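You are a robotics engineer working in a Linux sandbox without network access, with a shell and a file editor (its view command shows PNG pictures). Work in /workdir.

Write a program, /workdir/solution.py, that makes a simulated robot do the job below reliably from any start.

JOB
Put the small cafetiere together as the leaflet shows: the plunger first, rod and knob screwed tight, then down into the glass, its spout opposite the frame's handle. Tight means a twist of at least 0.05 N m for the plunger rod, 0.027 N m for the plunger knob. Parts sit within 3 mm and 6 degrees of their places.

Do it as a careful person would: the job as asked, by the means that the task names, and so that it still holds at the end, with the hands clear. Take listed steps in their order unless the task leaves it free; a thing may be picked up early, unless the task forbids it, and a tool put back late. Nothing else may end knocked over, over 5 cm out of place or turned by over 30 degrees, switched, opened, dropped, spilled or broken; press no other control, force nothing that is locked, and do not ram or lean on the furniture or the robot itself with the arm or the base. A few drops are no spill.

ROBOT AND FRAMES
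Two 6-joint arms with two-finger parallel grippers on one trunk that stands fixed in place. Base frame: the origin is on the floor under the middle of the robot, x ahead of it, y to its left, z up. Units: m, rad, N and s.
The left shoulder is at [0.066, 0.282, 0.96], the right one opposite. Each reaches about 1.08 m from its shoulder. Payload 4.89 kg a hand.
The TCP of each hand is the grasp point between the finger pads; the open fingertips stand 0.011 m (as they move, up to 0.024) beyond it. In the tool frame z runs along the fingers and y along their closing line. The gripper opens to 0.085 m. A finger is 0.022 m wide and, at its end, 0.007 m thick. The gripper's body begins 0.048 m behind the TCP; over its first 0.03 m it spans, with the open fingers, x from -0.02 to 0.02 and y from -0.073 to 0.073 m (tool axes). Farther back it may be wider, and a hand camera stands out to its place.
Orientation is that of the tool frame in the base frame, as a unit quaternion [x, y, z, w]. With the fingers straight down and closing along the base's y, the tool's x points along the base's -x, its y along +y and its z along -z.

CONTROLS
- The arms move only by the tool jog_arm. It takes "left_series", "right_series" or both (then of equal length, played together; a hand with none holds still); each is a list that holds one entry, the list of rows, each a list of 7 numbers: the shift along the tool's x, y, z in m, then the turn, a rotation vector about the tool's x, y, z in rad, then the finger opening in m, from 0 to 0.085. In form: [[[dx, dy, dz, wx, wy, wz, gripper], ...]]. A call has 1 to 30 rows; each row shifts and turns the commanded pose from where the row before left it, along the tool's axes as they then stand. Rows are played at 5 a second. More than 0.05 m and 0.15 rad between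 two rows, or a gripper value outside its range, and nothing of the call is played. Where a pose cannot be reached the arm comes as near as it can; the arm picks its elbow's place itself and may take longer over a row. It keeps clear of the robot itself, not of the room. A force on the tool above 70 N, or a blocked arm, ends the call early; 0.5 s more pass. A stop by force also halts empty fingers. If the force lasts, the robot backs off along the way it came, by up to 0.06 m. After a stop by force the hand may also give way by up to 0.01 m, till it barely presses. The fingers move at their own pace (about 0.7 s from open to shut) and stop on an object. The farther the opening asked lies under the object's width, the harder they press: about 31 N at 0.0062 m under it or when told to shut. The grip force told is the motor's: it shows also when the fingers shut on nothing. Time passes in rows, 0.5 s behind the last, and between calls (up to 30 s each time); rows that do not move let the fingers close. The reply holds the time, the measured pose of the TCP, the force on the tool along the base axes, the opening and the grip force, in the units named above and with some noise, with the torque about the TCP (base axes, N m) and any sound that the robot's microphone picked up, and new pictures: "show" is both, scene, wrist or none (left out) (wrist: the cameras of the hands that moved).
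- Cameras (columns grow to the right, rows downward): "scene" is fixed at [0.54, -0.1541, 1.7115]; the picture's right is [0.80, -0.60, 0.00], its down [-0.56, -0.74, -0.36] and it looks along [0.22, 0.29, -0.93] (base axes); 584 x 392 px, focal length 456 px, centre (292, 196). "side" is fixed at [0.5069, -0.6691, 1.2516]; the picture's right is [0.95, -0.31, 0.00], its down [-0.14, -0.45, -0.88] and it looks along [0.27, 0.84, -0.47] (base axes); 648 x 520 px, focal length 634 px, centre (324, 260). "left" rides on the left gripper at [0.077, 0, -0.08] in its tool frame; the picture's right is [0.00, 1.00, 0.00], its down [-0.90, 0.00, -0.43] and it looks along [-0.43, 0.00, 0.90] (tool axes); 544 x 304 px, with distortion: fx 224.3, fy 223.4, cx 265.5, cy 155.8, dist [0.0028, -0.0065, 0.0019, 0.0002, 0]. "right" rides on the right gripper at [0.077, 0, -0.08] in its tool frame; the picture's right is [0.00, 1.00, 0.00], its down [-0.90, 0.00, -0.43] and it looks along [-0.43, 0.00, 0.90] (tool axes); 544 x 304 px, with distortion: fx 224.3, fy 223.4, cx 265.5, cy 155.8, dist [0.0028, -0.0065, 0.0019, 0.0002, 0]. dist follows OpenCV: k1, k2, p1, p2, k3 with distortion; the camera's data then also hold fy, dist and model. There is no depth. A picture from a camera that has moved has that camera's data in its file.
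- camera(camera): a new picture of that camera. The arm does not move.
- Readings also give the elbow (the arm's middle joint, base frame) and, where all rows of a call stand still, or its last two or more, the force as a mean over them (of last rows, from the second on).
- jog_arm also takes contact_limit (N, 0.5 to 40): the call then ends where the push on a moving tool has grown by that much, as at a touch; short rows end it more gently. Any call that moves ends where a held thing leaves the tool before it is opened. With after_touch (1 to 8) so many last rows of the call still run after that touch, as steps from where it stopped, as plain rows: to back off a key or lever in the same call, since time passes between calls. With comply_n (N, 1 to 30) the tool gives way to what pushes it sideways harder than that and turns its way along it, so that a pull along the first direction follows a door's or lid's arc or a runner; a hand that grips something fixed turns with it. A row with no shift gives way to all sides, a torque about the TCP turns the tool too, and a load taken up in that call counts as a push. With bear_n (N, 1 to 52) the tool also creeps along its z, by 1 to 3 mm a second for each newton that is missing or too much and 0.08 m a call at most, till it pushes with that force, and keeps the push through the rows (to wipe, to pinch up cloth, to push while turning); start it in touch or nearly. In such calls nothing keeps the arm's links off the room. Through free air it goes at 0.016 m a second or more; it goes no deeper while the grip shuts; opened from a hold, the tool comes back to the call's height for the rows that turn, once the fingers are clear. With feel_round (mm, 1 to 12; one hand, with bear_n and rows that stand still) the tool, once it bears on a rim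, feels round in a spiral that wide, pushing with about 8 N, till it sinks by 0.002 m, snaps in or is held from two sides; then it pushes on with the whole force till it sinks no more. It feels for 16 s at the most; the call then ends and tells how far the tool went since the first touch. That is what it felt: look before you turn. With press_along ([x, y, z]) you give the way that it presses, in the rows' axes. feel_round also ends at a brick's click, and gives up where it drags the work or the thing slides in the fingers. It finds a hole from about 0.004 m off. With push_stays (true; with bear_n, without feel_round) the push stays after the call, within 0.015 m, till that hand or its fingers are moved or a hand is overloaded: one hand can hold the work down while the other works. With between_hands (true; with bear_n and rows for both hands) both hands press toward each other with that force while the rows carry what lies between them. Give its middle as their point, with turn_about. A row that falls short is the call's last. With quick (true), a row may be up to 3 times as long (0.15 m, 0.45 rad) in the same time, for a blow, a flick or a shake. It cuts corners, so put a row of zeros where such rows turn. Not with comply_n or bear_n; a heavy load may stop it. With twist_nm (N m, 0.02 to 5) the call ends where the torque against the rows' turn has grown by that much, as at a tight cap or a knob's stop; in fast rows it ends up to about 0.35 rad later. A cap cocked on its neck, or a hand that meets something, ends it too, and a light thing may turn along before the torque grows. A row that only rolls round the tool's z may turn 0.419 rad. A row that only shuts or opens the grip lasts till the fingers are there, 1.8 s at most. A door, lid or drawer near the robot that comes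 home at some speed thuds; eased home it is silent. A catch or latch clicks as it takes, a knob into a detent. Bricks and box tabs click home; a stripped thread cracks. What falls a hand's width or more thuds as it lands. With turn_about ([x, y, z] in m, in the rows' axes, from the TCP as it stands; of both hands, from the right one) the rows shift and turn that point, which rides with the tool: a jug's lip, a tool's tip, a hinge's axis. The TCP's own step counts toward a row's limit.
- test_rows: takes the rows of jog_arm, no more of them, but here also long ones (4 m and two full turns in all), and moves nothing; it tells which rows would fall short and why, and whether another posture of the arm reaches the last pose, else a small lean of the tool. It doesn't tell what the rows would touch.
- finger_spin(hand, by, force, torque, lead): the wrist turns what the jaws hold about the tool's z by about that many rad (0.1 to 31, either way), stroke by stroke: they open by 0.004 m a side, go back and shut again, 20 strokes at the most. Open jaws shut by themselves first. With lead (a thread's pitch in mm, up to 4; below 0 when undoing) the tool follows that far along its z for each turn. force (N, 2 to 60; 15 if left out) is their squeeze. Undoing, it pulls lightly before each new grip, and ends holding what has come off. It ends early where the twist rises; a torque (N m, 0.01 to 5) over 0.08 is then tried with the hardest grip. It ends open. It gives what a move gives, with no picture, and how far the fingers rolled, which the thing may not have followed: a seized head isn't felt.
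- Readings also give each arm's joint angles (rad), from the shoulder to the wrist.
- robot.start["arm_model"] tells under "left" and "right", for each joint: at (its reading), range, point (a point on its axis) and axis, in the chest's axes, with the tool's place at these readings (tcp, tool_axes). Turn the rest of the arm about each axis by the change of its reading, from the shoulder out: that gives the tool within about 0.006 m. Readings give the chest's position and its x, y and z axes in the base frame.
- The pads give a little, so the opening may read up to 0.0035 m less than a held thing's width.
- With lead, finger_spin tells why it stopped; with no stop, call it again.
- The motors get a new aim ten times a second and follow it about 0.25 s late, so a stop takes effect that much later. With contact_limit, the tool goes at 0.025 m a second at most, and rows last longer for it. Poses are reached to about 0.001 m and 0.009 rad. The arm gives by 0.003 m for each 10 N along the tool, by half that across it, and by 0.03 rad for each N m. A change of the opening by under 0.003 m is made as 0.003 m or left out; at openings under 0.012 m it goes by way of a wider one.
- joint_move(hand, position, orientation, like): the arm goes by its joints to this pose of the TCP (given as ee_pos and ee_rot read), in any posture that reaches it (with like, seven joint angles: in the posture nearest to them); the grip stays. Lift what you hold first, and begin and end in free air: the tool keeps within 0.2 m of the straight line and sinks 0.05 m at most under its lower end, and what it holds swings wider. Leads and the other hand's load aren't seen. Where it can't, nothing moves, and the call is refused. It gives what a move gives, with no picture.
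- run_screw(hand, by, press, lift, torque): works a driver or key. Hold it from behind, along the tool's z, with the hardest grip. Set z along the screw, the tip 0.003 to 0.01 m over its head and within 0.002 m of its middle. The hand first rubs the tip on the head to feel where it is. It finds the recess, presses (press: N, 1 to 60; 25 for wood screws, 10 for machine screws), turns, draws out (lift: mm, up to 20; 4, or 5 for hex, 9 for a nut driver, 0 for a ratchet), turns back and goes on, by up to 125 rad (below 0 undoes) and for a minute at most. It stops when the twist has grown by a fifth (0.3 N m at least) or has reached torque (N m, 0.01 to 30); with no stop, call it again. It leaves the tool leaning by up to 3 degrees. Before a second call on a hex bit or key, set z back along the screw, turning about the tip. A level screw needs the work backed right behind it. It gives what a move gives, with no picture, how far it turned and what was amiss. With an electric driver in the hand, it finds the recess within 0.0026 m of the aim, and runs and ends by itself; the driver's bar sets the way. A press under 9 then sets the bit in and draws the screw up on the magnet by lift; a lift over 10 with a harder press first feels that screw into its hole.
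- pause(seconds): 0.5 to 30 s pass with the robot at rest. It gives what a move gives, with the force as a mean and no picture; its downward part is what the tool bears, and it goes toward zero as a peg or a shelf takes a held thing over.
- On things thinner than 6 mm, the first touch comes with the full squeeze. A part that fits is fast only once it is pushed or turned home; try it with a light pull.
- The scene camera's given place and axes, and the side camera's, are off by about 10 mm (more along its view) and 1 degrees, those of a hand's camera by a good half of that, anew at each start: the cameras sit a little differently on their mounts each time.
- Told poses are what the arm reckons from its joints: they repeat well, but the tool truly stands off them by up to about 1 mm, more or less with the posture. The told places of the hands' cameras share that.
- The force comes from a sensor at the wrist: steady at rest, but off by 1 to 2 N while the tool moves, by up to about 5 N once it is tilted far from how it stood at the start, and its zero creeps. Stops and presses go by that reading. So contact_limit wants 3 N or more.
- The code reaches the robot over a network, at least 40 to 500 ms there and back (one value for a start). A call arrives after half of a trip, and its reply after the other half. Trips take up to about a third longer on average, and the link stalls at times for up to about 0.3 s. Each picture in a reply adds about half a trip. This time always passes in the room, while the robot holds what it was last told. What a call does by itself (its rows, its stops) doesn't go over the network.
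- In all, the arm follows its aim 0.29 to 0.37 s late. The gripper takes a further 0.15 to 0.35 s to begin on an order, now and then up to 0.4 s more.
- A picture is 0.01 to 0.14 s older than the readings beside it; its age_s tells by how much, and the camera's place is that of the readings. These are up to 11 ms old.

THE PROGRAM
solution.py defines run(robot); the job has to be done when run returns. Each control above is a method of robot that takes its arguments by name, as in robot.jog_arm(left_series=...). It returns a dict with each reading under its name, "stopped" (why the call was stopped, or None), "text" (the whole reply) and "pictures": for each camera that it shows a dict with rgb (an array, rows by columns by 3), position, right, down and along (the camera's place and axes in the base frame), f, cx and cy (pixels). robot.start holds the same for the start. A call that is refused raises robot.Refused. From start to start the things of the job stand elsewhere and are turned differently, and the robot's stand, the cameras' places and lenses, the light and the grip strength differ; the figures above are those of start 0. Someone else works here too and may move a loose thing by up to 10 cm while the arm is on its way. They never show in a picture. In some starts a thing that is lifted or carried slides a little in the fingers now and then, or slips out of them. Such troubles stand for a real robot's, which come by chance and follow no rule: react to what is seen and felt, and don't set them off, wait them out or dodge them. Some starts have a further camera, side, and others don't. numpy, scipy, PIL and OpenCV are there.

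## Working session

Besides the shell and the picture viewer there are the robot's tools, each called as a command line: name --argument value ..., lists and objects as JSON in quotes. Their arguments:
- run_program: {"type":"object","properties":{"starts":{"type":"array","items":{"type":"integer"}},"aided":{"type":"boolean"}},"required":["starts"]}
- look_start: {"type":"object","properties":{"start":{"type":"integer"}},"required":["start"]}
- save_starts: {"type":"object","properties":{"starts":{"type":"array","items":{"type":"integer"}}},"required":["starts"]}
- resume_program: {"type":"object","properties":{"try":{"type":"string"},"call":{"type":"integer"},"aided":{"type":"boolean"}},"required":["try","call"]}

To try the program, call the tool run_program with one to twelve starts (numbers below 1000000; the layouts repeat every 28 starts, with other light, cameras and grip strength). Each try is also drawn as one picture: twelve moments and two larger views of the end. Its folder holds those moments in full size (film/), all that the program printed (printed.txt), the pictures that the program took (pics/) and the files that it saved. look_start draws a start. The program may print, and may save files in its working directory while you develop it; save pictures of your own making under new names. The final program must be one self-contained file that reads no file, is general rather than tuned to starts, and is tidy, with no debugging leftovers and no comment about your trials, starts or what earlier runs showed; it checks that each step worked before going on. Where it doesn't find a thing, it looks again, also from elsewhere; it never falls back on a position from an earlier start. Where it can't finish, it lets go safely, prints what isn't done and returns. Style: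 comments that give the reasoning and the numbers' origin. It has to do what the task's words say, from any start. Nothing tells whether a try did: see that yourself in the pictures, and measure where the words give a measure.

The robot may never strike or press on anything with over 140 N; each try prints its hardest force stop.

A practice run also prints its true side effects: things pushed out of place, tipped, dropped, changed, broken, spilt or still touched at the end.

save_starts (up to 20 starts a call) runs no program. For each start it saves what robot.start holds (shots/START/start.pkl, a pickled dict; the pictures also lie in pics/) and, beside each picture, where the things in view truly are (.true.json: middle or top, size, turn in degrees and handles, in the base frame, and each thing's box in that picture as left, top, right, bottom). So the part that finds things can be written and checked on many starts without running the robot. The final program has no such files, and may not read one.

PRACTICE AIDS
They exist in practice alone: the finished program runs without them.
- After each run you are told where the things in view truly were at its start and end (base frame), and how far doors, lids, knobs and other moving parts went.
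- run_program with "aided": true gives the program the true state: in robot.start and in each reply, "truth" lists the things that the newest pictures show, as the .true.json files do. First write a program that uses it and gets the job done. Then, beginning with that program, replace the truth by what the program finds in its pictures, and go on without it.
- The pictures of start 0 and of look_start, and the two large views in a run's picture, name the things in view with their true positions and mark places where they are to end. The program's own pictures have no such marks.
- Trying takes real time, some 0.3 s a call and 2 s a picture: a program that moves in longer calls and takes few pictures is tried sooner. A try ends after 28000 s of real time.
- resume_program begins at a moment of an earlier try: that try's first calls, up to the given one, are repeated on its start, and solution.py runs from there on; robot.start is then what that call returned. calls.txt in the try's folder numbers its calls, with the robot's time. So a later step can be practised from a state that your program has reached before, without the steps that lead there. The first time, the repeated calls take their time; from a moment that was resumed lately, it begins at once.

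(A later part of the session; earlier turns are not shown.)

```bash
cd /workdir; cat src/f_job.py
```

```text
# ---------------------------------------------------------------- the job

# Survey stops: the left hand, the right hand, the opening. The pads hide another part of the picture at each.
SURVEY = [((0.70, 0.35), (0.70, -0.02), 0.085), ((0.70, 0.15), (0.70, -0.25), 0.06),
          ((0.85, 0.15), (0.85, -0.25), 0.02), ((0.85, 0.35), (0.81, -0.02), 0.04)]
# Offsets (mm) to try when a part lands on its post instead of over it; the holes have about 1 mm of play.
PECKS = [(0, 0)] + [(r * np.cos(a), r * np.sin(a)) for r, n in ((1.1, 6), (2.2, 10)) for a in 2 * np.pi * np.arange(n) / n]
MOUTHS = {STRAINER: 0.014, DOME: 0.010}        # the lids are hollow: their holes begin this far up


class Job:
    def __init__(self, robot):
        self.robot = robot
        self.arms = [Arm(robot, "left"), Arm(robot, "right")]
        self.bench = self.planner = self.back = None
        self.fitted = []                   # the parts on the cross plate, in their order
        self.plunged = False

    @property
    def things(self):
        return self.bench.things

    def shape(self, name):
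        """A part's shape with all that has been put on it or into it."""
        if name == CROSS:
            return functools.reduce(lambda stack, part: stack.carrying(SHAPES[part], SEATS[part]), self.fitted, SHAPES[CROSS])
        return FILLED if name == GLASS and self.plunged else SHAPES[name]

    # ------------------------------------------------------------ looking

    def tour(self, nudge):
        """Pictures of the whole bench from both hands, which go round it side by side."""
        views = [[], []]
        for *spots, gap in SURVEY:
            goals = [Pose([x + nudge, y - nudge, 1.0], DOWN) for x, y in spots]
            lines = [arm.line(arm.told, goal) for arm, goal in zip(self.arms, goals)]
            count = max(5, *map(len, lines)) + 2
            for first in range(0, count, 30):
                series = {}
                for arm, line in zip(self.arms, lines):
                    arm.gap = gap
                    series[arm.name + "_series"] = [arm.rows((line + line[-1:] * count)[first:min(first + 30, count)])]
                reply = self.robot.jog_arm(**series, show="wrist")
            for arm, own in zip(self.arms, views):
                own.append(arm.view(reply))
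                arm.told = arm.pose if reply["stopped"] else arm.told
        return views

    def survey(self):
        """Find every part that is still loose; look again from other places while one is missing."""
        for arm in self.arms if self.bench else ():
            self.park(arm)
        for nudge in (0, -0.04, -0.08):
            left, right = self.tour(nudge)
            survey = None
            if not self.bench:
                calibrate(left), calibrate(right)
                survey = Survey(left + right)
                self.bench = Bench(survey)
                self.planner = Planner(self.arms, self.bench)
            survey = survey or Survey(left + right)
            # The plainest parts are looked for first, which leaves fewer places for the faint ones.
            names = [n for n in (FINE, COARSE, FRAME, KNOB, STRAINER, CROSS, SPIRAL, ROD, DOME, GLASS)
                     if n not in self.fitted and not (n == CROSS and self.plunged)]
            found = {}
            for name in sorted(names, key=lambda n: not (n == CROSS and self.fitted)):
                near = self.things[name].foot if name == CROSS and self.fitted else None
                if thing := self.bench.find(name, self.shape(name), survey, found.values(), near):
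                    found[name] = thing
            missing = [name for name in names if name not in found]
            self.note('survey', missing, *[f'{n}{t.foot.round(3)} {t.support:.2f}' for n, t in found.items()])  #DEV
            if not missing:
                self.bench.things = found
                if self.bench.strange is None:
                    self.bench.mark_strange()
                return
        raise Trouble("cannot find the " + ", the ".join(missing))

    def look(self, arm, name, spread):
        """Measure a part anew from where the hand is."""
        view = arm.view()
        if arm.hold:
            self.check_hold(arm, view)
        before = self.things[name]
        thing = fit(search(before, [view], spread), [view], *((0.001, 0.04) if before.axis[2] < 1 else ()))
        self.note('look', name, 'moved', ((thing.foot - before.foot) * 1e3).round(1), 'sup', round(thing.support, 2), 'share', round(view.outline(thing)[3], 2), 'err', self.err(thing))  #DEV
        if thing.support < 0.2:
            raise Trouble(f"the {name} is not where it was")
        if name in (GLASS, FRAME):
            bearing, clear = mark(thing, [view])
            self.note('   bearing', round(np.degrees(bearing)), 'was', round(np.degrees(thing.bearing)), round(clear, 2), self.robot.truth.get(name, {}).get('yaw'))  #DEV
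        self.things[name] = thing
        for other in self.things.values():  #DEV
            if other.top > TABLE + 0.06 and other is not thing and view.outline(other)[3] > 0.3:  #DEV
                self.note('      neighbour', other.name, round(view.outline(other)[3], 2), round(fit(search(other, [view], 0.004), [view]).support, 2))  #DEV
        return thing

    def check_hold(self, arm, view):
        """Is the part still in the fingers?"""
        if arm.opening < self.width - 0.002:
            name, arm.hold = arm.hold.thing.name, None
            raise Trouble(f"the {name} slipped out of the fingers")

    # ------------------------------------------------------------ moving

    def park(self, arm):
        """Out of the other hand's way, and away from the bench."""
        rest = Pose([0.43, 0.33 if arm.side > 0 else -0.46, 1.08], DOWN)       # a wall stands on the left
        if np.linalg.norm(arm.told.tcp - rest.tcp) > 0.02:
            arm.go(*self.planner.route(arm, rest))

    def visit(self, arm, name, pose_at, gap=None):
        """Bring the hand close over a part, looking at it first from aloft, then from near.
        pose_at gives the hand's working pose for the part as it was last seen."""
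        self.park(next(other for other in self.arms if other is not arm))
        if gap is not None:
            arm.gap = gap
        thing = self.things[name]
        arm.go(*self.planner.route(arm, self.planner.viewpoint(arm, self.planner.aloft(pose_at(thing), arm.hold), thing)))
        thing = self.look(arm, name, 0.02)
        over = self.planner.above(pose_at(thing), thing.top + 0.02, arm.hold)
        near = self.planner.viewpoint(arm, over, thing)
        arm.go(Pose(level(near.tcp, max(near.tcp[2], arm.told.tcp[2])), near.tool), near)
        return self.look(arm, name, 0.003)

    def grasp(self, arm, hold, heading, grip):
        """Look at the part, go down round it and shut the fingers. Returns the force sensor's zero there."""
        name = hold.thing.name
        thing = self.visit(arm, name, lambda t: hold.pose(t.foot, heading, t.axis), grip.wide)
        pose = hold.pose(thing.foot, heading, thing.axis)
        arm.go(Pose(level(pose.tcp, arm.told.tcp[2]), pose.tool), speed=0.03)
        arm.settle(pose)
        zero = arm.force[2]
        arm.go(grip.shut)
        if abs(arm.opening - grip.width) > 0.0035:
            width = arm.opening
            arm.go(grip.wide)
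            raise Trouble(f"the fingers shut to {width:.4f} m at the {name}, which is {grip.width:.4f} m wide")
        self.width = arm.opening
        return zero

    def take(self, name, grip, target, onto=None, swing=0.0):
        """Pick a part up so that it can be brought to the target. Returns the arm and its heading there."""
        arm, hold, heading, there = self.planner.transfer(self.things[name], grip, target, onto, swing)
        self.note('take', name, arm.name, 'pitch', round(np.arcsin(-hold.axis[0]), 2), np.degrees([heading, there]).round())  #DEV
        self.grasp(arm, hold, heading, grip)
        hold.thing = self.things[name]
        arm.hold, self.back = hold, (arm.told, grip.wide, heading)
        self.check_hold(arm, arm.view())
        self.note('held err', self.err(hold.part(arm.pose)))  #DEV
        arm.go(arm.told.shifted(0.02 * UP), speed=0.01)
        if abs(hold.thing.foot[2] - PEGS) < 0.002:
            self.bench.pegs.append((*hold.thing.foot[:2], 0.006, PEGS + 0.015))
        return arm, there

    def release(self, arm, gap):
        """Open the fingers where they are; gives the part as it was left."""
        part, arm.hold = arm.hold.part(arm.pose), None
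        arm.go(arm.ease(), gap)
        return part

    def let_go(self):
        """Put down what a hand still holds, where it was picked up, and open the fingers."""
        for arm in self.arms:
            if arm.hold and arm.opening > self.width - 0.002:
                pose, gap, _ = self.back
                arm.go(*self.planner.route(arm, pose.shifted(0.025 * UP)))
                arm.lower(0.025, speed=0.003)
                self.release(arm, gap)
            arm.hold = None
            if arm.gap < arm.opening + 0.003 < 0.08:
                arm.go(arm.ease(), min(arm.opening + 0.012, 0.085))

    def offer(self, arm, heading, onto, mouth):
        """Bring the held part over another one. Returns where its foot is when the two first meet."""
        def meeting(base):
            return level(base.foot, base.top - mouth)

        base = self.visit(arm, onto, lambda t: arm.hold.pose(meeting(t), heading))
        pose = arm.hold.pose(meeting(base), heading)
        arm.go(Pose(level(pose.tcp, arm.told.tcp[2]), pose.tool), speed=0.03)
        return meeting(base)

    def peck(self, arm, heading, meeting, depth, spacing=0.001):
        """Feel the held part down by depth past the meeting point, trying round it while it lands on top.
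        If it has slid in the fingers, a spot that is clearly deeper than another counts as well."""
        sunk = {}
        for offset in [*PECKS, None]:
            if sunk and max(sunk.values()) > min(sunk.values()) + 0.6 * depth or offset is None:
                offset = max(sunk, key=sunk.get)
            aim = meeting + spacing * np.array([*offset, 0])
            if sunk:
                arm.go(arm.told.shifted(UP * (aim[2] + 0.003 - arm.hold.part(arm.told).foot[2])), speed=0.02)
            arm.settle(arm.hold.pose(aim + UP * (0.003 - min([0, *sunk.values()])), heading))
            touched = arm.lower(arm.hold.part(arm.pose).foot[2] - aim[2] + depth + 0.002 * (depth < 0.005))
            sunk[offset] = aim[2] - arm.hold.part(arm.pose).foot[2]
            self.note('peck', np.round(offset, 1), 'sunk', round(sunk[offset] * 1e3, 1), touched, 'err', self.err(arm.hold.part(arm.pose)))  #DEV
            if sunk[offset] > min(depth - 0.0017, min(sunk.values()) + 0.6 * depth):
                return touched
        raise Trouble(f"the {arm.hold.thing.name} does not go on")

    def add(self, name):
        """Book a part as being on the cross plate."""
        self.fitted.append(name)
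        del self.things[name]
        self.things[CROSS].shape = self.shape(CROSS)

    # ------------------------------------------------------------ the steps

    def place_cross(self):
        """The plunger is built on the cross plate, so that must lie where the hands can work."""
        spot = self.planner.free_spot(self.things[CROSS])
        self.note('spot', spot)  #DEV
        if apart(spot, self.things[CROSS].foot) < 0.02 and self.things[CROSS].foot[2] < TABLE + 0.001:
            return
        arm, heading = self.take(CROSS, GRIPS[CROSS], Thing(CROSS, spot))
        arm.go(*self.planner.route(arm, arm.hold.pose(spot + 0.008 * UP, heading)))
        arm.lower(0.009)
        self.release(arm, GRIPS[CROSS].wide)
        self.things[CROSS] = Thing(CROSS, spot)
        arm.go(arm.told.shifted(0.04 * UP))
        self.look(arm, CROSS, 0.006)

    def slide_on(self, name):
        """Put a disc on the stud, or a lid on the rod."""
        stack, grip = self.things[CROSS], GRIPS[name]
        seat = stack.foot[2] + SEATS[name]
        arm, heading = self.take(name, grip, Thing(name, level(stack.foot, seat + 0.005)), CROSS)
        meeting = self.offer(arm, heading, CROSS, MOUTHS.get(name, 0))
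        if grip is DISC:
            # The fingertips stand 4 mm under a disc, so it is let go 5 mm over its seat.
            self.peck(arm, heading, meeting, meeting[2] - seat - 0.005)
        else:
            self.peck(arm, heading, meeting, 0.02)             # past the shoulder under the rod's thread
            # Where the rod would meet the palm, the lid is let go with 55 mm of it through the hub.
            lowest = seat + 0.002 if arm.hold.axis[0] < -0.5 else stack.top - 0.055 - SHAPES[name].height
            arm.lower(arm.hold.part(arm.pose).foot[2] - lowest, speed=0.005)
        self.release(arm, grip.wide)
        self.add(name)
        self.inspect(arm, CROSS)

    def inspect(self, arm, name):
        """Draw the open hand up and see that the part stands as it should."""
        thing = self.things[name]
        over = self.planner.above(arm.told, thing.top + 0.03)
        arm.go(over, self.planner.viewpoint(arm, over, thing), speed=0.03)
        return self.look(arm, name, 0.006)

    def start_thread(self, name):
        """Set the rod on the stud or the knob on the rod, and give it a first turn so that it stands."""
        stack, grip = self.things[CROSS], GRIPS[name]
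        arm, heading = self.take(name, grip, Thing(name, level(stack.foot, stack.top - 0.004)), CROSS, swing=1.0)
        meeting = self.offer(arm, heading, CROSS, 0)
        zero = arm.force[2]
        self.peck(arm, heading, meeting, 0.0042)               # the thread begins 4.2 mm inside either part
        arm.press(6, zero)
        arm.swing(arm.hold.part(arm.told).foot, 1.0, 0.1)
        self.release(arm, grip.wide)
        self.add(name)
        self.inspect(arm, CROSS)

    def run_down(self, name):
        """Spin the rod or the knob down its thread, stroke by stroke, till it seats."""
        stack, grip = self.things[CROSS], GRIPS[name]
        upright = Grip(1000 * (SEATS[name] + grip.low) + 5, 1000 * grip.width, 1000 * grip.wide, (0,))
        hold = upright.hold(stack, 0)
        arm = min(self.arms, key=lambda a: apart(a.base, stack.foot) + 0.1 * (apart(a.told.tcp, stack.foot) > 0.2))
        if not arm.reaches(self.planner.aloft(hold.pose(stack.foot, 0))):
            arm = min(self.arms, key=lambda a: apart(a.base, stack.foot))
        zero = self.grasp(arm, hold, arm.posture(hold.pose(stack.foot, 0))[1] + 1.0, upright)
        turned, slack = 0.0, grip.width + 0.008
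        # The thread is 5 mm long at a pitch of 0.8 mm, which makes 40 rad. A light push keeps the plate
        # from turning along; the twist rises to 0.035 N m only once the part has seated.
        while True:
            roll = arm.posture(arm.told)[2]
            pushed = arm.told.shifted(-0.004 * UP)
            stroke = np.linspace(0, ROLL - roll, 1 + int(np.ceil((ROLL - roll) / 0.41)))
            stopped = arm.play([pushed.swung(pushed.tcp, -a) for a in stroke], twist_nm=0.035)
            turned += arm.posture(arm.told)[2] - roll
            self.note('stroke', round(turned, 1), bool(stopped), 'z', arm.pose.tcp[2], self.robot.truth.get(name, {}).get('centre'))  #DEV
            eased, roll = Pose(level(pushed.tcp, arm.pose.tcp[2]), arm.told.tool), arm.posture(arm.told)[2]
            done = turned > 52 or stopped and turned > 20
            back = np.linspace(0, roll + ROLL * (not done), 2 + int(abs(roll + ROLL * (not done)) / 0.41))
            arm.play([eased, slack, *(eased.swung(eased.tcp, a) for a in back[1:]), *([] if done else [0.0])])
            if done:
                break
            if stopped:
                turned += 2                    # so a thread that binds cannot keep this going
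        if name == KNOB:
            arm.go(0.0)
            self.tighten(arm, zero, arm.told.tcp, 0.045, name)
        arm.go(arm.ease(), grip.wide)
        self.inspect(arm, CROSS)

    def tighten(self, arm, zero, pivot, twist, name):
        """Turn slowly until the wrist feels this twist, then a little on. The push holds the plate on the
        bench, by about 0.008 N m for each N; beyond that it slips, so no thread can be stripped."""
        for force in (9.5, 12):
            arm.press(force, zero)
            if arm.swing(pivot, 0.5 if name == ROD else 1.2, 0.05, twist_nm=twist):
                arm.press(force, zero)                         # a stop takes the push off
                arm.swing(pivot, 0.3, 0.06)
                self.note('tight', name, force)  #DEV
                return
        raise Trouble(f"the {name} turns without getting tight")

    def tighten_rod(self):
        stack = self.things[CROSS]
        arm, hold, heading, _ = self.planner.transfer(stack, SOCKET, stack, swing=1.3)
        zero = self.grasp(arm, hold, heading, SOCKET)
        self.tighten(arm, zero, hold.part(arm.told).foot, 0.06, ROD)
        arm.go(arm.ease(), SOCKET.wide)
        self.inspect(arm, CROSS)

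    def plunge(self):
        """Carry the plunger by its knob and lower it to the glass's floor; the lids stay behind on the rim."""
        glass = self.things[GLASS]
        arm, heading = self.take(CROSS, BY_KNOB, Thing(CROSS, glass.foot + GLASS_FLOOR * UP), GLASS)
        meeting = self.offer(arm, heading, GLASS, 0)
        self.peck(arm, heading, meeting, 0.012, spacing=0.0015)
        floor = self.things[GLASS].foot[2] + GLASS_FLOOR
        arm.lower(arm.hold.part(arm.pose).foot[2] - floor - 0.006, speed=0.005, limit=6)
        arm.lower(arm.hold.part(arm.pose).foot[2] - floor + 0.002)
        if arm.hold.part(arm.pose).foot[2] > floor + 0.008:
            raise Trouble("the plunger sticks in the glass")
        self.release(arm, BY_KNOB.wide)
        del self.things[CROSS]
        self.plunged = True
        self.things[GLASS].shape = FILLED
        self.inspect(arm, GLASS)

    def frame_glass(self):
        """Set the glass into the frame. Where the arm cannot turn it far enough
        in one go, it takes a new grip there and turns it on."""
        for _ in range(5):
            glass, frame, grip = self.things[GLASS], self.things[FRAME], GRIPS[GLASS]
            seat = frame.foot + FRAME_FLOOR * UP
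            miss = wrap(frame.bearing + np.pi - glass.bearing)
            inside = apart(glass.foot, seat) < 0.01
            self.note('glass miss', np.degrees(miss), inside)  #DEV
            if inside and abs(miss) < np.radians(3):
                return
            arm, heading = self.take(GLASS, grip, Thing(GLASS, seat, bearing=frame.bearing + np.pi), None)
            rest = wrap(self.back[2] + wrap(frame.bearing + np.pi - self.things[GLASS].bearing) - heading)
            heading += np.clip(rest, -HEADINGS[1], HEADINGS[1])
            if inside:
                pivot = arm.hold.part(arm.told).foot
                change = arm.posture(arm.told)[2] - arm.posture(arm.hold.pose(pivot, heading))[2]
                change += wrap(heading - self.back[2] - change)
                arm.play([arm.told.swung(pivot, a) for a in np.linspace(0, change, 2 + int(abs(change) / 0.1))[1:]] + [arm.gap])
            else:
                self.peck(arm, heading, self.offer(arm, heading, FRAME, 0), 0.012, spacing=0.0012)
                arm.lower(arm.hold.part(arm.pose).foot[2] - seat[2] - 0.008, speed=0.005, limit=6)
            arm.lower(arm.hold.part(arm.pose).foot[2] - seat[2] + 0.004)
            self.note('seated at', arm.hold.part(arm.pose).foot)  #DEV
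            if arm.hold.part(arm.pose).foot[2] > seat[2] + 0.008:
                raise Trouble("the glass sticks in the frame")
            turned = heading - self.back[2]
            glass = self.release(arm, grip.wide)
            self.things[GLASS] = Thing(GLASS, level(glass.foot, seat[2]), bearing=glass.bearing + turned, shape=FILLED)
            self.inspect(arm, GLASS)
        raise Trouble("the spout does not come opposite the handle")

    def steps(self):
        def step(text, action, *args):
            return text, functools.partial(action, *args)

        return [step("lay the cross plate out", self.place_cross),
                *(step(f"put the {name} on", self.slide_on, name) for name in (FINE, COARSE, SPIRAL)),
                step("set the rod on", self.start_thread, ROD), step("screw the rod down", self.run_down, ROD),
                step("tighten the rod", self.tighten_rod),
                *(step(f"put the {name} on", self.slide_on, name) for name in (STRAINER, DOME)),
                step("set the knob on", self.start_thread, KNOB), step("screw the knob tight", self.run_down, KNOB),
                step("lower the plunger into the glass", self.plunge),
                step("set the glass into the frame, spout opposite the handle", self.frame_glass)]

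    def work(self):
        """Go through the steps. After any trouble put down, look at everything afresh and try
        that step again. Returns the steps that are not done."""
        steps, failures, fresh = self.steps(), 0, False
        while steps and failures < 4:
            try:
                if not fresh:
                    self.let_go()
                    self.survey()
                fresh, state = True, (len(self.fitted), self.plunged)
                self.note('STEP', steps[0][0])  #DEV
                steps[0][1]()
                steps, failures = steps[1:], 0
            except (Trouble, self.robot.Refused) as trouble:
                print(f"Could not {steps[0][0]}: {trouble}.")
                self.note('TROUBLE', trouble)  #DEV
                if fresh and state != (len(self.fitted), self.plunged):
                    steps = steps[1:]
                failures, fresh = failures + 1, False
        return [text for text, _ in steps]


def run(robot):
    job = Job(robot)
    left = job.work()
    try:
        job.let_go()
        for arm in job.arms if job.bench and job.things else ():
            job.park(arm)
    except (Trouble, robot.Refused) as trouble:
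        print(f"Could not draw the hands back: {trouble}.")
    print("Not done: " + "; ".join(left) + "." if left else "The cafetiere is together.")
```

```bash
cd /workdir; cat src/b_vision.py src/c_scene.py
```

```text
# ---------------------------------------------------------------- pictures

class View:
    """One picture of an arm's camera. mount is that camera's error (shift and turn along
    its own axes); all its views share the array, so a calibration corrects them all."""

    def __init__(self, picture, arm):
        self.mount, self.tcp, self.tool, self.opening = arm.mount, arm.pose.tcp, arm.pose.tool, arm.opening
        self.told_eye, self.told_axes = arm.pose.world(arm.eye), self.tool @ arm.eye_axes
        self.focal = np.array([picture["f"], picture["fy"]])
        self.centre = np.array([picture["cx"], picture["cy"]])
        self.dist = picture["dist"]
        self.rgb = cv2.GaussianBlur(picture["rgb"].astype(np.float32), (0, 0), 0.6)
        self.gx, self.gy = (cv2.Scharr(self.rgb, cv2.CV_32F, *d, scale=1 / 32) for d in ((1, 0), (0, 1)))
        self.slope = np.sqrt((self.gx ** 2 + self.gy ** 2).mean(axis=2))
        self.noise = max(float(np.median(self.slope)), 0.4)   # most of a picture is plain bench
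        self.aim()

    def aim(self):
        """Place the camera by the present calibration and mask the fingers."""
        self.eye = self.told_eye + self.told_axes @ self.mount[:3]
        self.axes = self.told_axes @ turn(self.mount[3:])
        self.free = np.zeros(self.slope.shape, np.float32)
        self.free[3:-3, 3:-3] = 1
        for block in gripper_blocks(self.opening)[:6]:
            self.hide(self.tcp + block.reshape(-1, 3) @ self.tool.T)

    def hide(self, points):
        hull = cv2.convexHull(np.round(self.project(points)).clip(-4000, 4000).astype(np.int32))
        cv2.fillConvexPoly(self.free, hull, 0)
        cv2.polylines(self.free, [hull], True, 0, 6)

    def project(self, points):
        p = (points - self.eye) @ self.axes
        depth = np.maximum(p[..., 2], 1e-3)
        x, y = (p[..., 0] / depth).clip(-3, 3), (p[..., 1] / depth).clip(-3, 3)
        k1, k2, p1, p2, k3 = self.dist
        r2 = np.minimum(x * x + y * y, 2.5)              # the lens model holds only within the picture
        radial = 1 + r2 * (k1 + r2 * (k2 + r2 * k3))
        bent = np.stack([x * radial + 2 * p1 * x * y + p2 * (r2 + 2 * x * x),
                         y * radial + 2 * p2 * x * y + p1 * (r2 + 2 * y * y)], -1)
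        return bent * self.focal + self.centre

    @staticmethod
    def sample(image, pixels):
        """Values of an image at pixels (any array of them), zero outside."""
        grid = (pixels[None] if pixels.ndim == 2 else pixels).astype(np.float32)
        values = cv2.remap(image, grid[..., 0], grid[..., 1], cv2.INTER_LINEAR)
        return values[0] if pixels.ndim == 2 else values

    def colours(self, points):
        """Colours at points in the room, NaN where the picture does not show them."""
        pixels = self.project(points)
        return np.where(self.sample(self.free, pixels)[..., None] > 0.99, self.sample(self.rgb, pixels), np.nan)

    def outline(self, thing):
        """The thing's edge points that this picture shows: room points, pixels and
        edge normals, and the share of the whole outline that they make up."""
        axes = tipped(thing.axis)
        eye = (self.eye - thing.foot) @ axes
        pixel = np.linalg.norm(eye - UP * thing.shape.height / 2) / self.focal[0]
        points, tangents = thing.shape.outline(eye, max(2.5 * pixel, 0.002))
        points, pixels, normals = self.trace(thing.foot + points @ axes.T, tangents @ axes.T)
        shown = self.sample(self.free, pixels) > 0.99
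        return points[shown], pixels[shown], normals[shown], shown.mean()

    def share(self, thing, shift):
        """The share of the thing's outline that would show if the hand stood elsewhere by this shift."""
        return self.outline(thing.moved(thing.foot - shift))[3]

    def trace(self, points, tangents):
        pixels = self.project(points)
        return points, pixels, unit(self.project(points + 2e-4 * tangents) - pixels + 1e-9)[:, ::-1] * (1, -1)

    def pads(self):
        points, tangents = pad_edges(self.opening)
        return self.trace(self.tcp + points @ self.tool.T, tangents @ self.tool.T)

    def edge_strength(self, pixels, normals):
        """0 to 1: is there an edge with this normal? A faint edge counts like a bright
        one, or the glass and the grey metal would lose against every highlight."""
        gx, gy = self.sample(self.gx, pixels), self.sample(self.gy, pixels)
        nx, ny = normals[..., :1], normals[..., 1:]
        across = np.sqrt(((gx * nx + gy * ny) ** 2).mean(axis=-1))
        along = np.sqrt(((gy * nx - gx * ny) ** 2).mean(axis=-1))
        clear = np.maximum(across - 1.5 * along - self.noise, 0)
        return clear / (clear + 1.5 * self.noise), across

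    def edges(self, outline, reach, strongest=False):
        """Match an outline to the nearest (or strongest) edges within reach pixels. Gives the room
        points, how their pixels move across the edge with them, the distances and their weights."""
        points, pixels, normals = outline[:3]
        if len(points) < 8:
            return np.zeros((0, 3)), np.zeros((0, 3)), np.zeros(0), np.zeros(0)
        steps = np.arange(-reach - 1, reach + 1.1, 0.5)
        strength, slope = self.edge_strength(pixels[:, None] + steps[:, None] * normals[:, None], normals[:, None])
        left, middle, right = slope[:, :-2], slope[:, 1:-1], slope[:, 2:]
        merit = ((middle > left) & (middle >= right)) * strength[:, 1:-1]
        best = np.arange(len(points)), (merit * (middle if strongest else np.exp(-(steps[1:-1] / reach) ** 2))).argmax(axis=1)
        bend = np.minimum(left[best] - 2 * middle[best] + right[best], -1e-6)
        offsets = steps[1:-1][best[1]] + (0.25 * (left[best] - right[best]) / bend).clip(-0.5, 0.5)
        rates = np.stack([((self.project(points + d) - pixels) * normals).sum(axis=1) / 1e-4
                          for d in 1e-4 * np.eye(3)], axis=1)
        return points, rates, offsets, merit[best]


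def twist_rates(points, rates, pivot):
    """How edge pixels move with a shift and with a turn about the pivot."""
    return np.hstack([rates, np.cross(points - pivot, rates)])


def trust(offsets, weights, reach):
    """Least-squares weights that let stray edges fade out; a good edge lies within about 0.4 pixel."""
    return weights / (1 + (offsets / (0.2 * reach + 0.1)) ** 2) ** 2 / 0.4 ** 2


def fit(thing, views, rise=0.0, lean=0.0, reaches=(4, 3, 2, 1.5, 1.5)):
    """Slide a thing's outline onto the edges of the views. rise and lean are how far its
    height and its axis may be off the given ones (0: they are known)."""
    thing, off = thing.moved(thing.foot), np.zeros(5)
    prior = np.diag(1 / np.array([0.01, 0.01, max(rise, 1e-6), max(lean, 1e-6), max(lean, 1e-6)]) ** 2)
    for reach in reaches:
        points, rates, offsets, weights = map(np.concatenate, zip(*(v.edges(v.outline(thing), reach) for v in views)))
        if len(points) < 8:
            return thing
        rates = twist_rates(points, rates, thing.foot)[:, :5]
        weighted = rates.T * trust(offsets, weights, reach)
        step = np.linalg.solve(weighted @ rates + prior, weighted @ offsets - prior @ off)
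        off += step
        thing.foot, thing.axis = thing.foot + step[:3], turn([*step[3:], 0]) @ thing.axis
    thing.support = float(np.mean(weights * np.exp(-((offsets - rates @ step) / 0.9) ** 2)))
    return thing


def search(thing, views, spread):
    """The place within spread of the thing, at its height, where most of its outline lies on edges."""
    pixel = min(np.linalg.norm(v.eye - thing.foot) / v.focal[0] for v in views)
    line = np.arange(-spread, spread + 1e-6, max(1.3 * pixel, spread / 25))
    shifts = np.array([(x, y, 0) for x in line for y in line if np.hypot(x, y) <= spread] or [(0, 0, 0)])
    score, count = np.zeros(len(shifts)), 1
    for view in views:
        points, _, normals, _ = view.outline(thing)
        if len(points):
            points, normals = (a[::1 + len(points) // 120] for a in (points, normals))
            score += view.edge_strength(view.project(points + shifts[:, None]), normals[None])[0].sum(axis=1)
            count += len(points)
    return thing.moved(thing.foot + shifts[np.argmax(score / count)])


def calibrate(views):
    """Correct one camera's mount by the finger pads, whose place in the hand is known. That makes it
    exact where it counts, at the fingers: a few tenths of a mm there, 1 to 2 mm across the bench."""
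    mount, line = views[0].mount, np.arange(-0.015, 0.0151, 0.001)
    shifts = np.array(list(itertools.product(line, line, line[::2])))
    score = 0
    for view in views:
        points, _, normals = (a[::2] for a in view.pads())
        pixels = view.project(points - (shifts @ view.told_axes.T)[:, None])
        score = score + view.edge_strength(pixels, normals[None])[0].mean(axis=1)
    mount[:3] += shifts[np.argmax(score)]
    prior = np.diag(1 / np.r_[[0.005] * 3, [0.008] * 3] ** 2)      # the robot's data: about 6 mm, 0.6 degrees
    for reach in (5, 5, 4, 3, 3, 2.5, 2, 2, 2):
        normal, pull = prior.copy(), -prior @ mount
        for view in views:
            view.aim()
            points, rates, offsets, weights = view.edges(view.pads(), reach, strongest=True)
            twist = twist_rates(points, rates, view.eye)
            rates = -np.hstack([twist[:, :3] @ view.told_axes, twist[:, 3:] @ view.told_axes])
            weighted = rates.T * trust(offsets, weights, 1.5 * reach)
            normal, pull = normal + weighted @ rates, pull + weighted @ offsets
        mount += np.linalg.solve(normal, pull)
    for view in views:
        view.aim()


# ---------------------------------------------------------------- the bench

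CELL = 0.0025
GRID = np.stack(np.meshgrid(np.arange(0.45, 1.2, CELL), np.arange(-0.6, 0.85, CELL), [0.0], indexing="ij"), -1)[:, :, 0]
AHEAD = (GRID[..., 0] > 0.62) & (GRID[..., 0] < 1.0) & (np.abs(GRID[..., 1] - 0.1) < 0.45)   # surely bench


def on_grid(image, points):
    """Values of a map of the bench under points in the room."""
    cells = np.round((points[..., :2] - GRID[0, 0, :2]) / CELL).astype(int).clip(0, np.array(image.shape) - 1)
    return image[cells[..., 0], cells[..., 1]]


def distance_to(mask):
    """For each cell the distance to the mask; inside it the depth, as a negative number."""
    return CELL * (ndimage.distance_transform_edt(~mask) - ndimage.distance_transform_edt(mask))


def largest(mask):
    labels, count = ndimage.label(mask)
    return labels == 1 + np.argmax(np.bincount(labels.ravel(), minlength=count + 2)[1:])


def tint(view, points):
    """Brightness, warmth (red over blue) and green at these points, as logarithms relative to the
    bench in the same picture: that takes out each camera's exposure and colour cast."""
    basis = np.array([[1 / 3, 1, -0.5], [1 / 3, 0, 1], [1 / 3, -1, -0.5]])
    if not hasattr(view, "bench"):
        view.bench = np.nanmedian(np.log(view.colours((GRID + UP * TABLE)[AHEAD][::23]) + 8) @ basis, axis=0)
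    return np.log(view.colours(points) + 8) @ basis - view.bench


class Survey:
    """Several views of the bench, laid onto level planes: what lies at a plane's height
    falls on the same spot in all of them, and everything else is smeared out."""

    def __init__(self, views):
        self.views = views
        self.field = functools.lru_cache(maxsize=None)(self.edge_field)

    def edge_field(self, z):
        """Per cell a complex number: the edge's strength, and twice the angle of its normal."""
        total = seen = 0
        for view in self.views:
            pixels = view.project(GRID + UP * z)
            gx, gy, slope, free = (view.sample(a, pixels) for a in (view.gx, view.gy, view.slope, view.free))
            rate = (np.gradient(pixels, axis=0) + 1j * np.gradient(pixels, axis=1)).astype(np.complex64)
            angle = ((gx * rate[..., :1] + gy * rate[..., 1:]) ** 2).sum(axis=-1)
            clear = np.maximum(slope - 1.5 * view.noise, 0)
            total = total + free * clear / (clear + 1.5 * view.noise) * angle / (np.abs(angle) + 1e-9)
            seen = seen + free
        return total / np.maximum(seen, 2)

    def rings(self, shape, foot):
        """Per cell: how well the shape's widest circles show there, its foot at this height."""
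        x, y = CELL * np.mgrid[-18:19, -18:19]
        ring = np.exp(-((np.hypot(x, y) - shape.radius) / CELL) ** 2)
        kernel = ring / ring.sum() * np.exp(2j * np.arctan2(y, x))
        heights = foot + shape.profile[shape.profile[:, 0] == shape.radius, 1]
        field = np.mean([self.field(round(z / 0.005) * 0.005) for z in heights], axis=0)
        return sum(cv2.filter2D(part(field), -1, part(kernel)) for part in (np.real, np.imag))

    def front_edge(self):
        """Where the bench begins: the x of the longest straight edge that runs across in front."""
        rows, columns = np.arange(10, 140)[:, None], np.arange(100, 400)       # x to 0.8, y from -0.35 to 0.4
        edges = self.field(TABLE).real
        score = [edges[rows + np.round(slant * (columns - 250)).astype(int), columns].mean(axis=1)
                 for slant in np.linspace(-0.06, 0.06, 25)]
        return GRID[rows[np.max(score, axis=0).argmax(), 0], 0, 0]


def surface(thing, views):
    """How the thing's top looks: brightness, warmth and green (see tint), and how strongly
    the colour changes four times round the axis, as the cross plate's spokes make it do."""
    shape, a = thing.shape, np.linspace(0, 2 * np.pi, 48, endpoint=False)
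    r = shape.radius * np.linspace(0.4, 0.75, 4)[:, None]
    upper = shape.profile[len(shape.profile) - 1 - shape.profile[::-1, 0].argmax():][::-1]
    points = thing.world(np.stack([r * np.cos(a), r * np.sin(a), np.interp(r, *upper.T) + 0 * a], -1))
    looks = []
    for view in views:
        colours = tint(view, points)
        if np.isfinite(colours).all():
            waves = np.abs(np.fft.rfft(colours.mean(axis=0), axis=0)).sum(axis=1) ** 2
            looks.append([*np.median(colours, axis=(0, 1)), waves[[4, 8]].sum() / waves[2:].sum()])
    return np.median(looks, axis=0) if looks else None


def mark(thing, views):
    """The bearing of the frame's black handle, or of the glass's red scale, which runs down
    from its spout; and how much darker or redder than the rest of the circle it is."""
    if thing.name == FRAME:
        line, channel, most = [(50, 84), (58, 84), (66, 82), (73, 74), (75, 62), (75, 50), (75, 38)], 0, 1.0
    else:
        line, channel, most = [(34.3, z) for z in range(44, 110, 6)], 2, 0.15
    (r, z), a = np.array(line).T[..., None] / 1000, np.radians(np.arange(360))
    points = thing.world(np.stack([r * np.cos(a), r * np.sin(a), z + 0 * a], -1))
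    total = count = 1e-9
    for view in views:
        signs = -tint(view, points)[..., channel]
        # A view counts by how far apart it shows neighbouring bearings, across the mark.
        pixels = view.project(points)
        along, round_it = unit(np.gradient(pixels, axis=0) + 1e-9), np.roll(pixels, 1, axis=1) - pixels
        weights = np.abs(along[..., 0] * round_it[..., 1] - along[..., 1] * round_it[..., 0]) * np.isfinite(signs)
        if weights.any():
            total = total + (weights * np.nan_to_num(signs - np.nanmedian(signs)).clip(-most, most)).sum(axis=0)
            count = count + weights.sum(axis=0)
    round_it = total / (count + 0.2 * np.mean(count)) + np.zeros(360)
    round_it = ndimage.gaussian_filter1d(round_it - np.median(round_it), 2, mode="wrap")
    peak, near = round_it.argmax(), np.arange(-15, 16)
    weights = np.maximum(round_it[(peak + near) % 360] - 0.55 * round_it[peak], 1e-9)
    return np.radians(peak + near @ weights / weights.sum()), round_it[peak] / most


def likeness(thing, views):
    """0 to 1: does what lies there look like this part? Outlines alone cannot tell the
    discs apart, nor the two lids. Each limit lies midway between the looks it parts."""
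    if thing.name in (GLASS, FRAME):
        thing.bearing, clear = mark(thing, views)
        margin = (clear - (0.4 if thing.name == FRAME else 0.12)) / 0.04
    elif thing.shape is not SHAPES[thing.name]:
        margin = 9.0                       # the part-built plunger has no one look
    elif (look := surface(thing, views)) is None:
        margin = -1.0
    else:
        bright, _, green, four = look
        dark, gold, cross = (-0.4 - bright) / 0.08, (green - 0.12) / 0.03, (four - 0.21) / 0.05
        margin = {CROSS: min(cross, -gold, -dark), FINE: gold, COARSE: dark, SPIRAL: -max(dark, gold, cross),
                  STRAINER: dark, DOME: -max(dark, gold, cross), KNOB: dark - 1}.get(thing.name, 9)
    return float(1 / (1 + np.exp(-np.clip(margin, -9, 9))))


class Bench:
    """What stands where: the job's parts, the rack, the side wall, and whatever else is not bare bench."""

    def __init__(self, survey):
        plain, wood, seen = (np.zeros(GRID.shape[:2]) for _ in range(3))
        for view in survey.views:
            bright, warm, _ = np.moveaxis(tint(view, GRID + UP * TABLE), -1, 0)
            slope = view.sample(cv2.blur(view.slope, (3, 3)), view.project(GRID + UP * TABLE))
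            plain += (np.abs(warm) < 0.14) & (bright > -0.7) & (bright < 0.35) & (slope < 3 * view.noise + 1)
            bright, warm, _ = np.moveaxis(tint(view, GRID + UP * BOARD), -1, 0)
            wood += (warm > 0.42) & (bright > -0.2)
            seen += np.isfinite(warm)
        self.front = survey.front_edge()
        on_bench = GRID[..., 0] > self.front
        # A shadow or a tall thing covers a spot in some views only, so two plain sightings prove it bare.
        self.bare = largest(ndimage.binary_opening((plain >= np.clip(seen / 2, 1, 2)) & on_bench, iterations=2))
        self.wall = np.percentile([GRID[0, row.nonzero()[0][-1], 1] for row in self.bare if row.any()], 75)
        board = largest(ndimage.binary_closing((wood > 0.5 * seen) & on_bench, iterations=2)
                        & ndimage.binary_dilation(AHEAD, iterations=30))
        corners = cv2.boxPoints(cv2.minAreaRect(cv2.findNonZero(board.astype(np.uint8))))
        self.rack = distance_to(cv2.fillConvexPoly(np.zeros(board.shape, np.uint8), corners.round().astype(np.int32), 1) > 0)
        self.things, self.pegs, self.strange = {}, [], None

    def rest(self, name, points):
        """The height of this part's foot where it rests level at these places."""
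        on_rack = {FINE: PEGS, COARSE: PEGS, SPIRAL: PEGS, ROD: TABLE + 0.004}.get(name, BOARD)
        return np.where(on_grid(self.rack, points) < 0, on_rack, TABLE)

    def place(self, thing, views, spread):
        """Fit a part that rests near this place. One that lies across the rack's edge may lean on it."""
        guesses = [thing]
        edge = on_grid(self.rack, thing.foot)
        if thing.name in LEANERS and thing.shape is SHAPES[thing.name] and -0.01 < edge < thing.shape.radius + 0.005:
            a = np.linspace(0, 2 * np.pi, 24, endpoint=False)
            round_it = np.c_[np.cos(a), np.sin(a), 0 * a]
            away = unit(on_grid(self.rack, thing.foot + 0.01 * round_it) @ round_it)
            guesses += [thing.moved(level(thing.foot, TABLE + thing.shape.radius * np.sin(lean)), unit(UP + away * np.tan(lean)))
                        for lean in (0.1, 0.25, 0.4)]
        fits = [fit(search(g, views, spread), views, *((0.002, 0.08) if g.axis[2] < 1 else ())) for g in guesses]
        return max(fits, key=lambda t: t.support - 0.03 * (t.axis[2] < 1 - 1e-6))

    def find(self, name, shape, survey, others, near=None):
        """The part, fitted at the likeliest of the places where its circles show; None if none will do."""
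        rest = self.rest(name, GRID)
        score = sum((rest == z) * survey.rings(shape, z) for z in np.unique(rest))
        if name in LEANERS:
            beside = (self.rack > 0) & (self.rack < shape.radius)
            score = np.maximum(score, 1.5 * beside * survey.rings(shape, (TABLE + BOARD) / 2))
        # Parts lie on the rack or amid bare bench, which rules out the leaflets' drawings of them.
        score *= (self.rack < 0) | ((distance_to(self.bare) < 0.05) & (GRID[..., 0] > self.front))
        score *= (self.rack < 0) | (name != ROD)
        if near is not None:
            score *= np.hypot(*(GRID - near).T[:2]).T < 0.15
        for other in others:
            score *= np.hypot(*(GRID - other.foot).T[:2]).T > max(other.shape.radius, shape.radius)
        peaks = np.argwhere((score == ndimage.maximum_filter(score, 13)) & (score > 0.02))
        best, most = None, 0.2
        for cell in sorted(map(tuple, peaks), key=lambda cell: -score[cell])[:8]:
            thing = self.place(Thing(name, level(GRID[cell], rest[cell]), shape=shape), survey.views, 0.006)
            merit = thing.support * likeness(thing, survey.views)
            if merit > most:
                best, most = thing, merit
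        return best

    def columns(self, ignore=()):
        return [c for name, thing in self.things.items() if name not in ignore for c in thing.columns()] + self.pegs

    def mark_strange(self):
        """All that covers the bench and is no part of the job is strange, and is kept clear of."""
        known = self.rack < 0.02
        for x, y, radius, top in self.columns():
            known |= np.hypot(GRID[..., 0] - x, GRID[..., 1] - y) < radius + 0.025 + 0.3 * (top - TABLE)
        strange = ~self.bare & ~known & (GRID[..., 0] > self.front + 0.03)
        self.strange = distance_to(ndimage.binary_opening(strange, iterations=3))

    def clearance(self, points, ignore=()):
        """How far the nearest obstacle is from each point. Heights are known better
        than places, so the room above a thing counts double, that above the rack threefold."""
        z = points[:, 2]
        strange = on_grid(self.strange, points)
        # A strange thing is taken to be 0.05 high at its edge and to rise twice as fast as it
        # widens, up to 0.28: that covers the mill's parts and the leaning leaflets.
        room = np.maximum(strange, (z - TABLE - np.minimum(0.05 - 2 * np.minimum(strange, 0), 0.28)) / 2)
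        room = np.minimum(room, self.wall - points[:, 1])
        room = np.minimum(room, np.maximum(on_grid(self.rack, points), 3 * (z - BOARD)))
        room = np.minimum(room, np.where(z < TABLE, z - TABLE, np.inf))
        for x, y, radius, top in self.columns(ignore):
            room = np.minimum(room, np.maximum(np.hypot(points[:, 0] - x, points[:, 1] - y) - radius, 2 * (z - top)))
        return room
```

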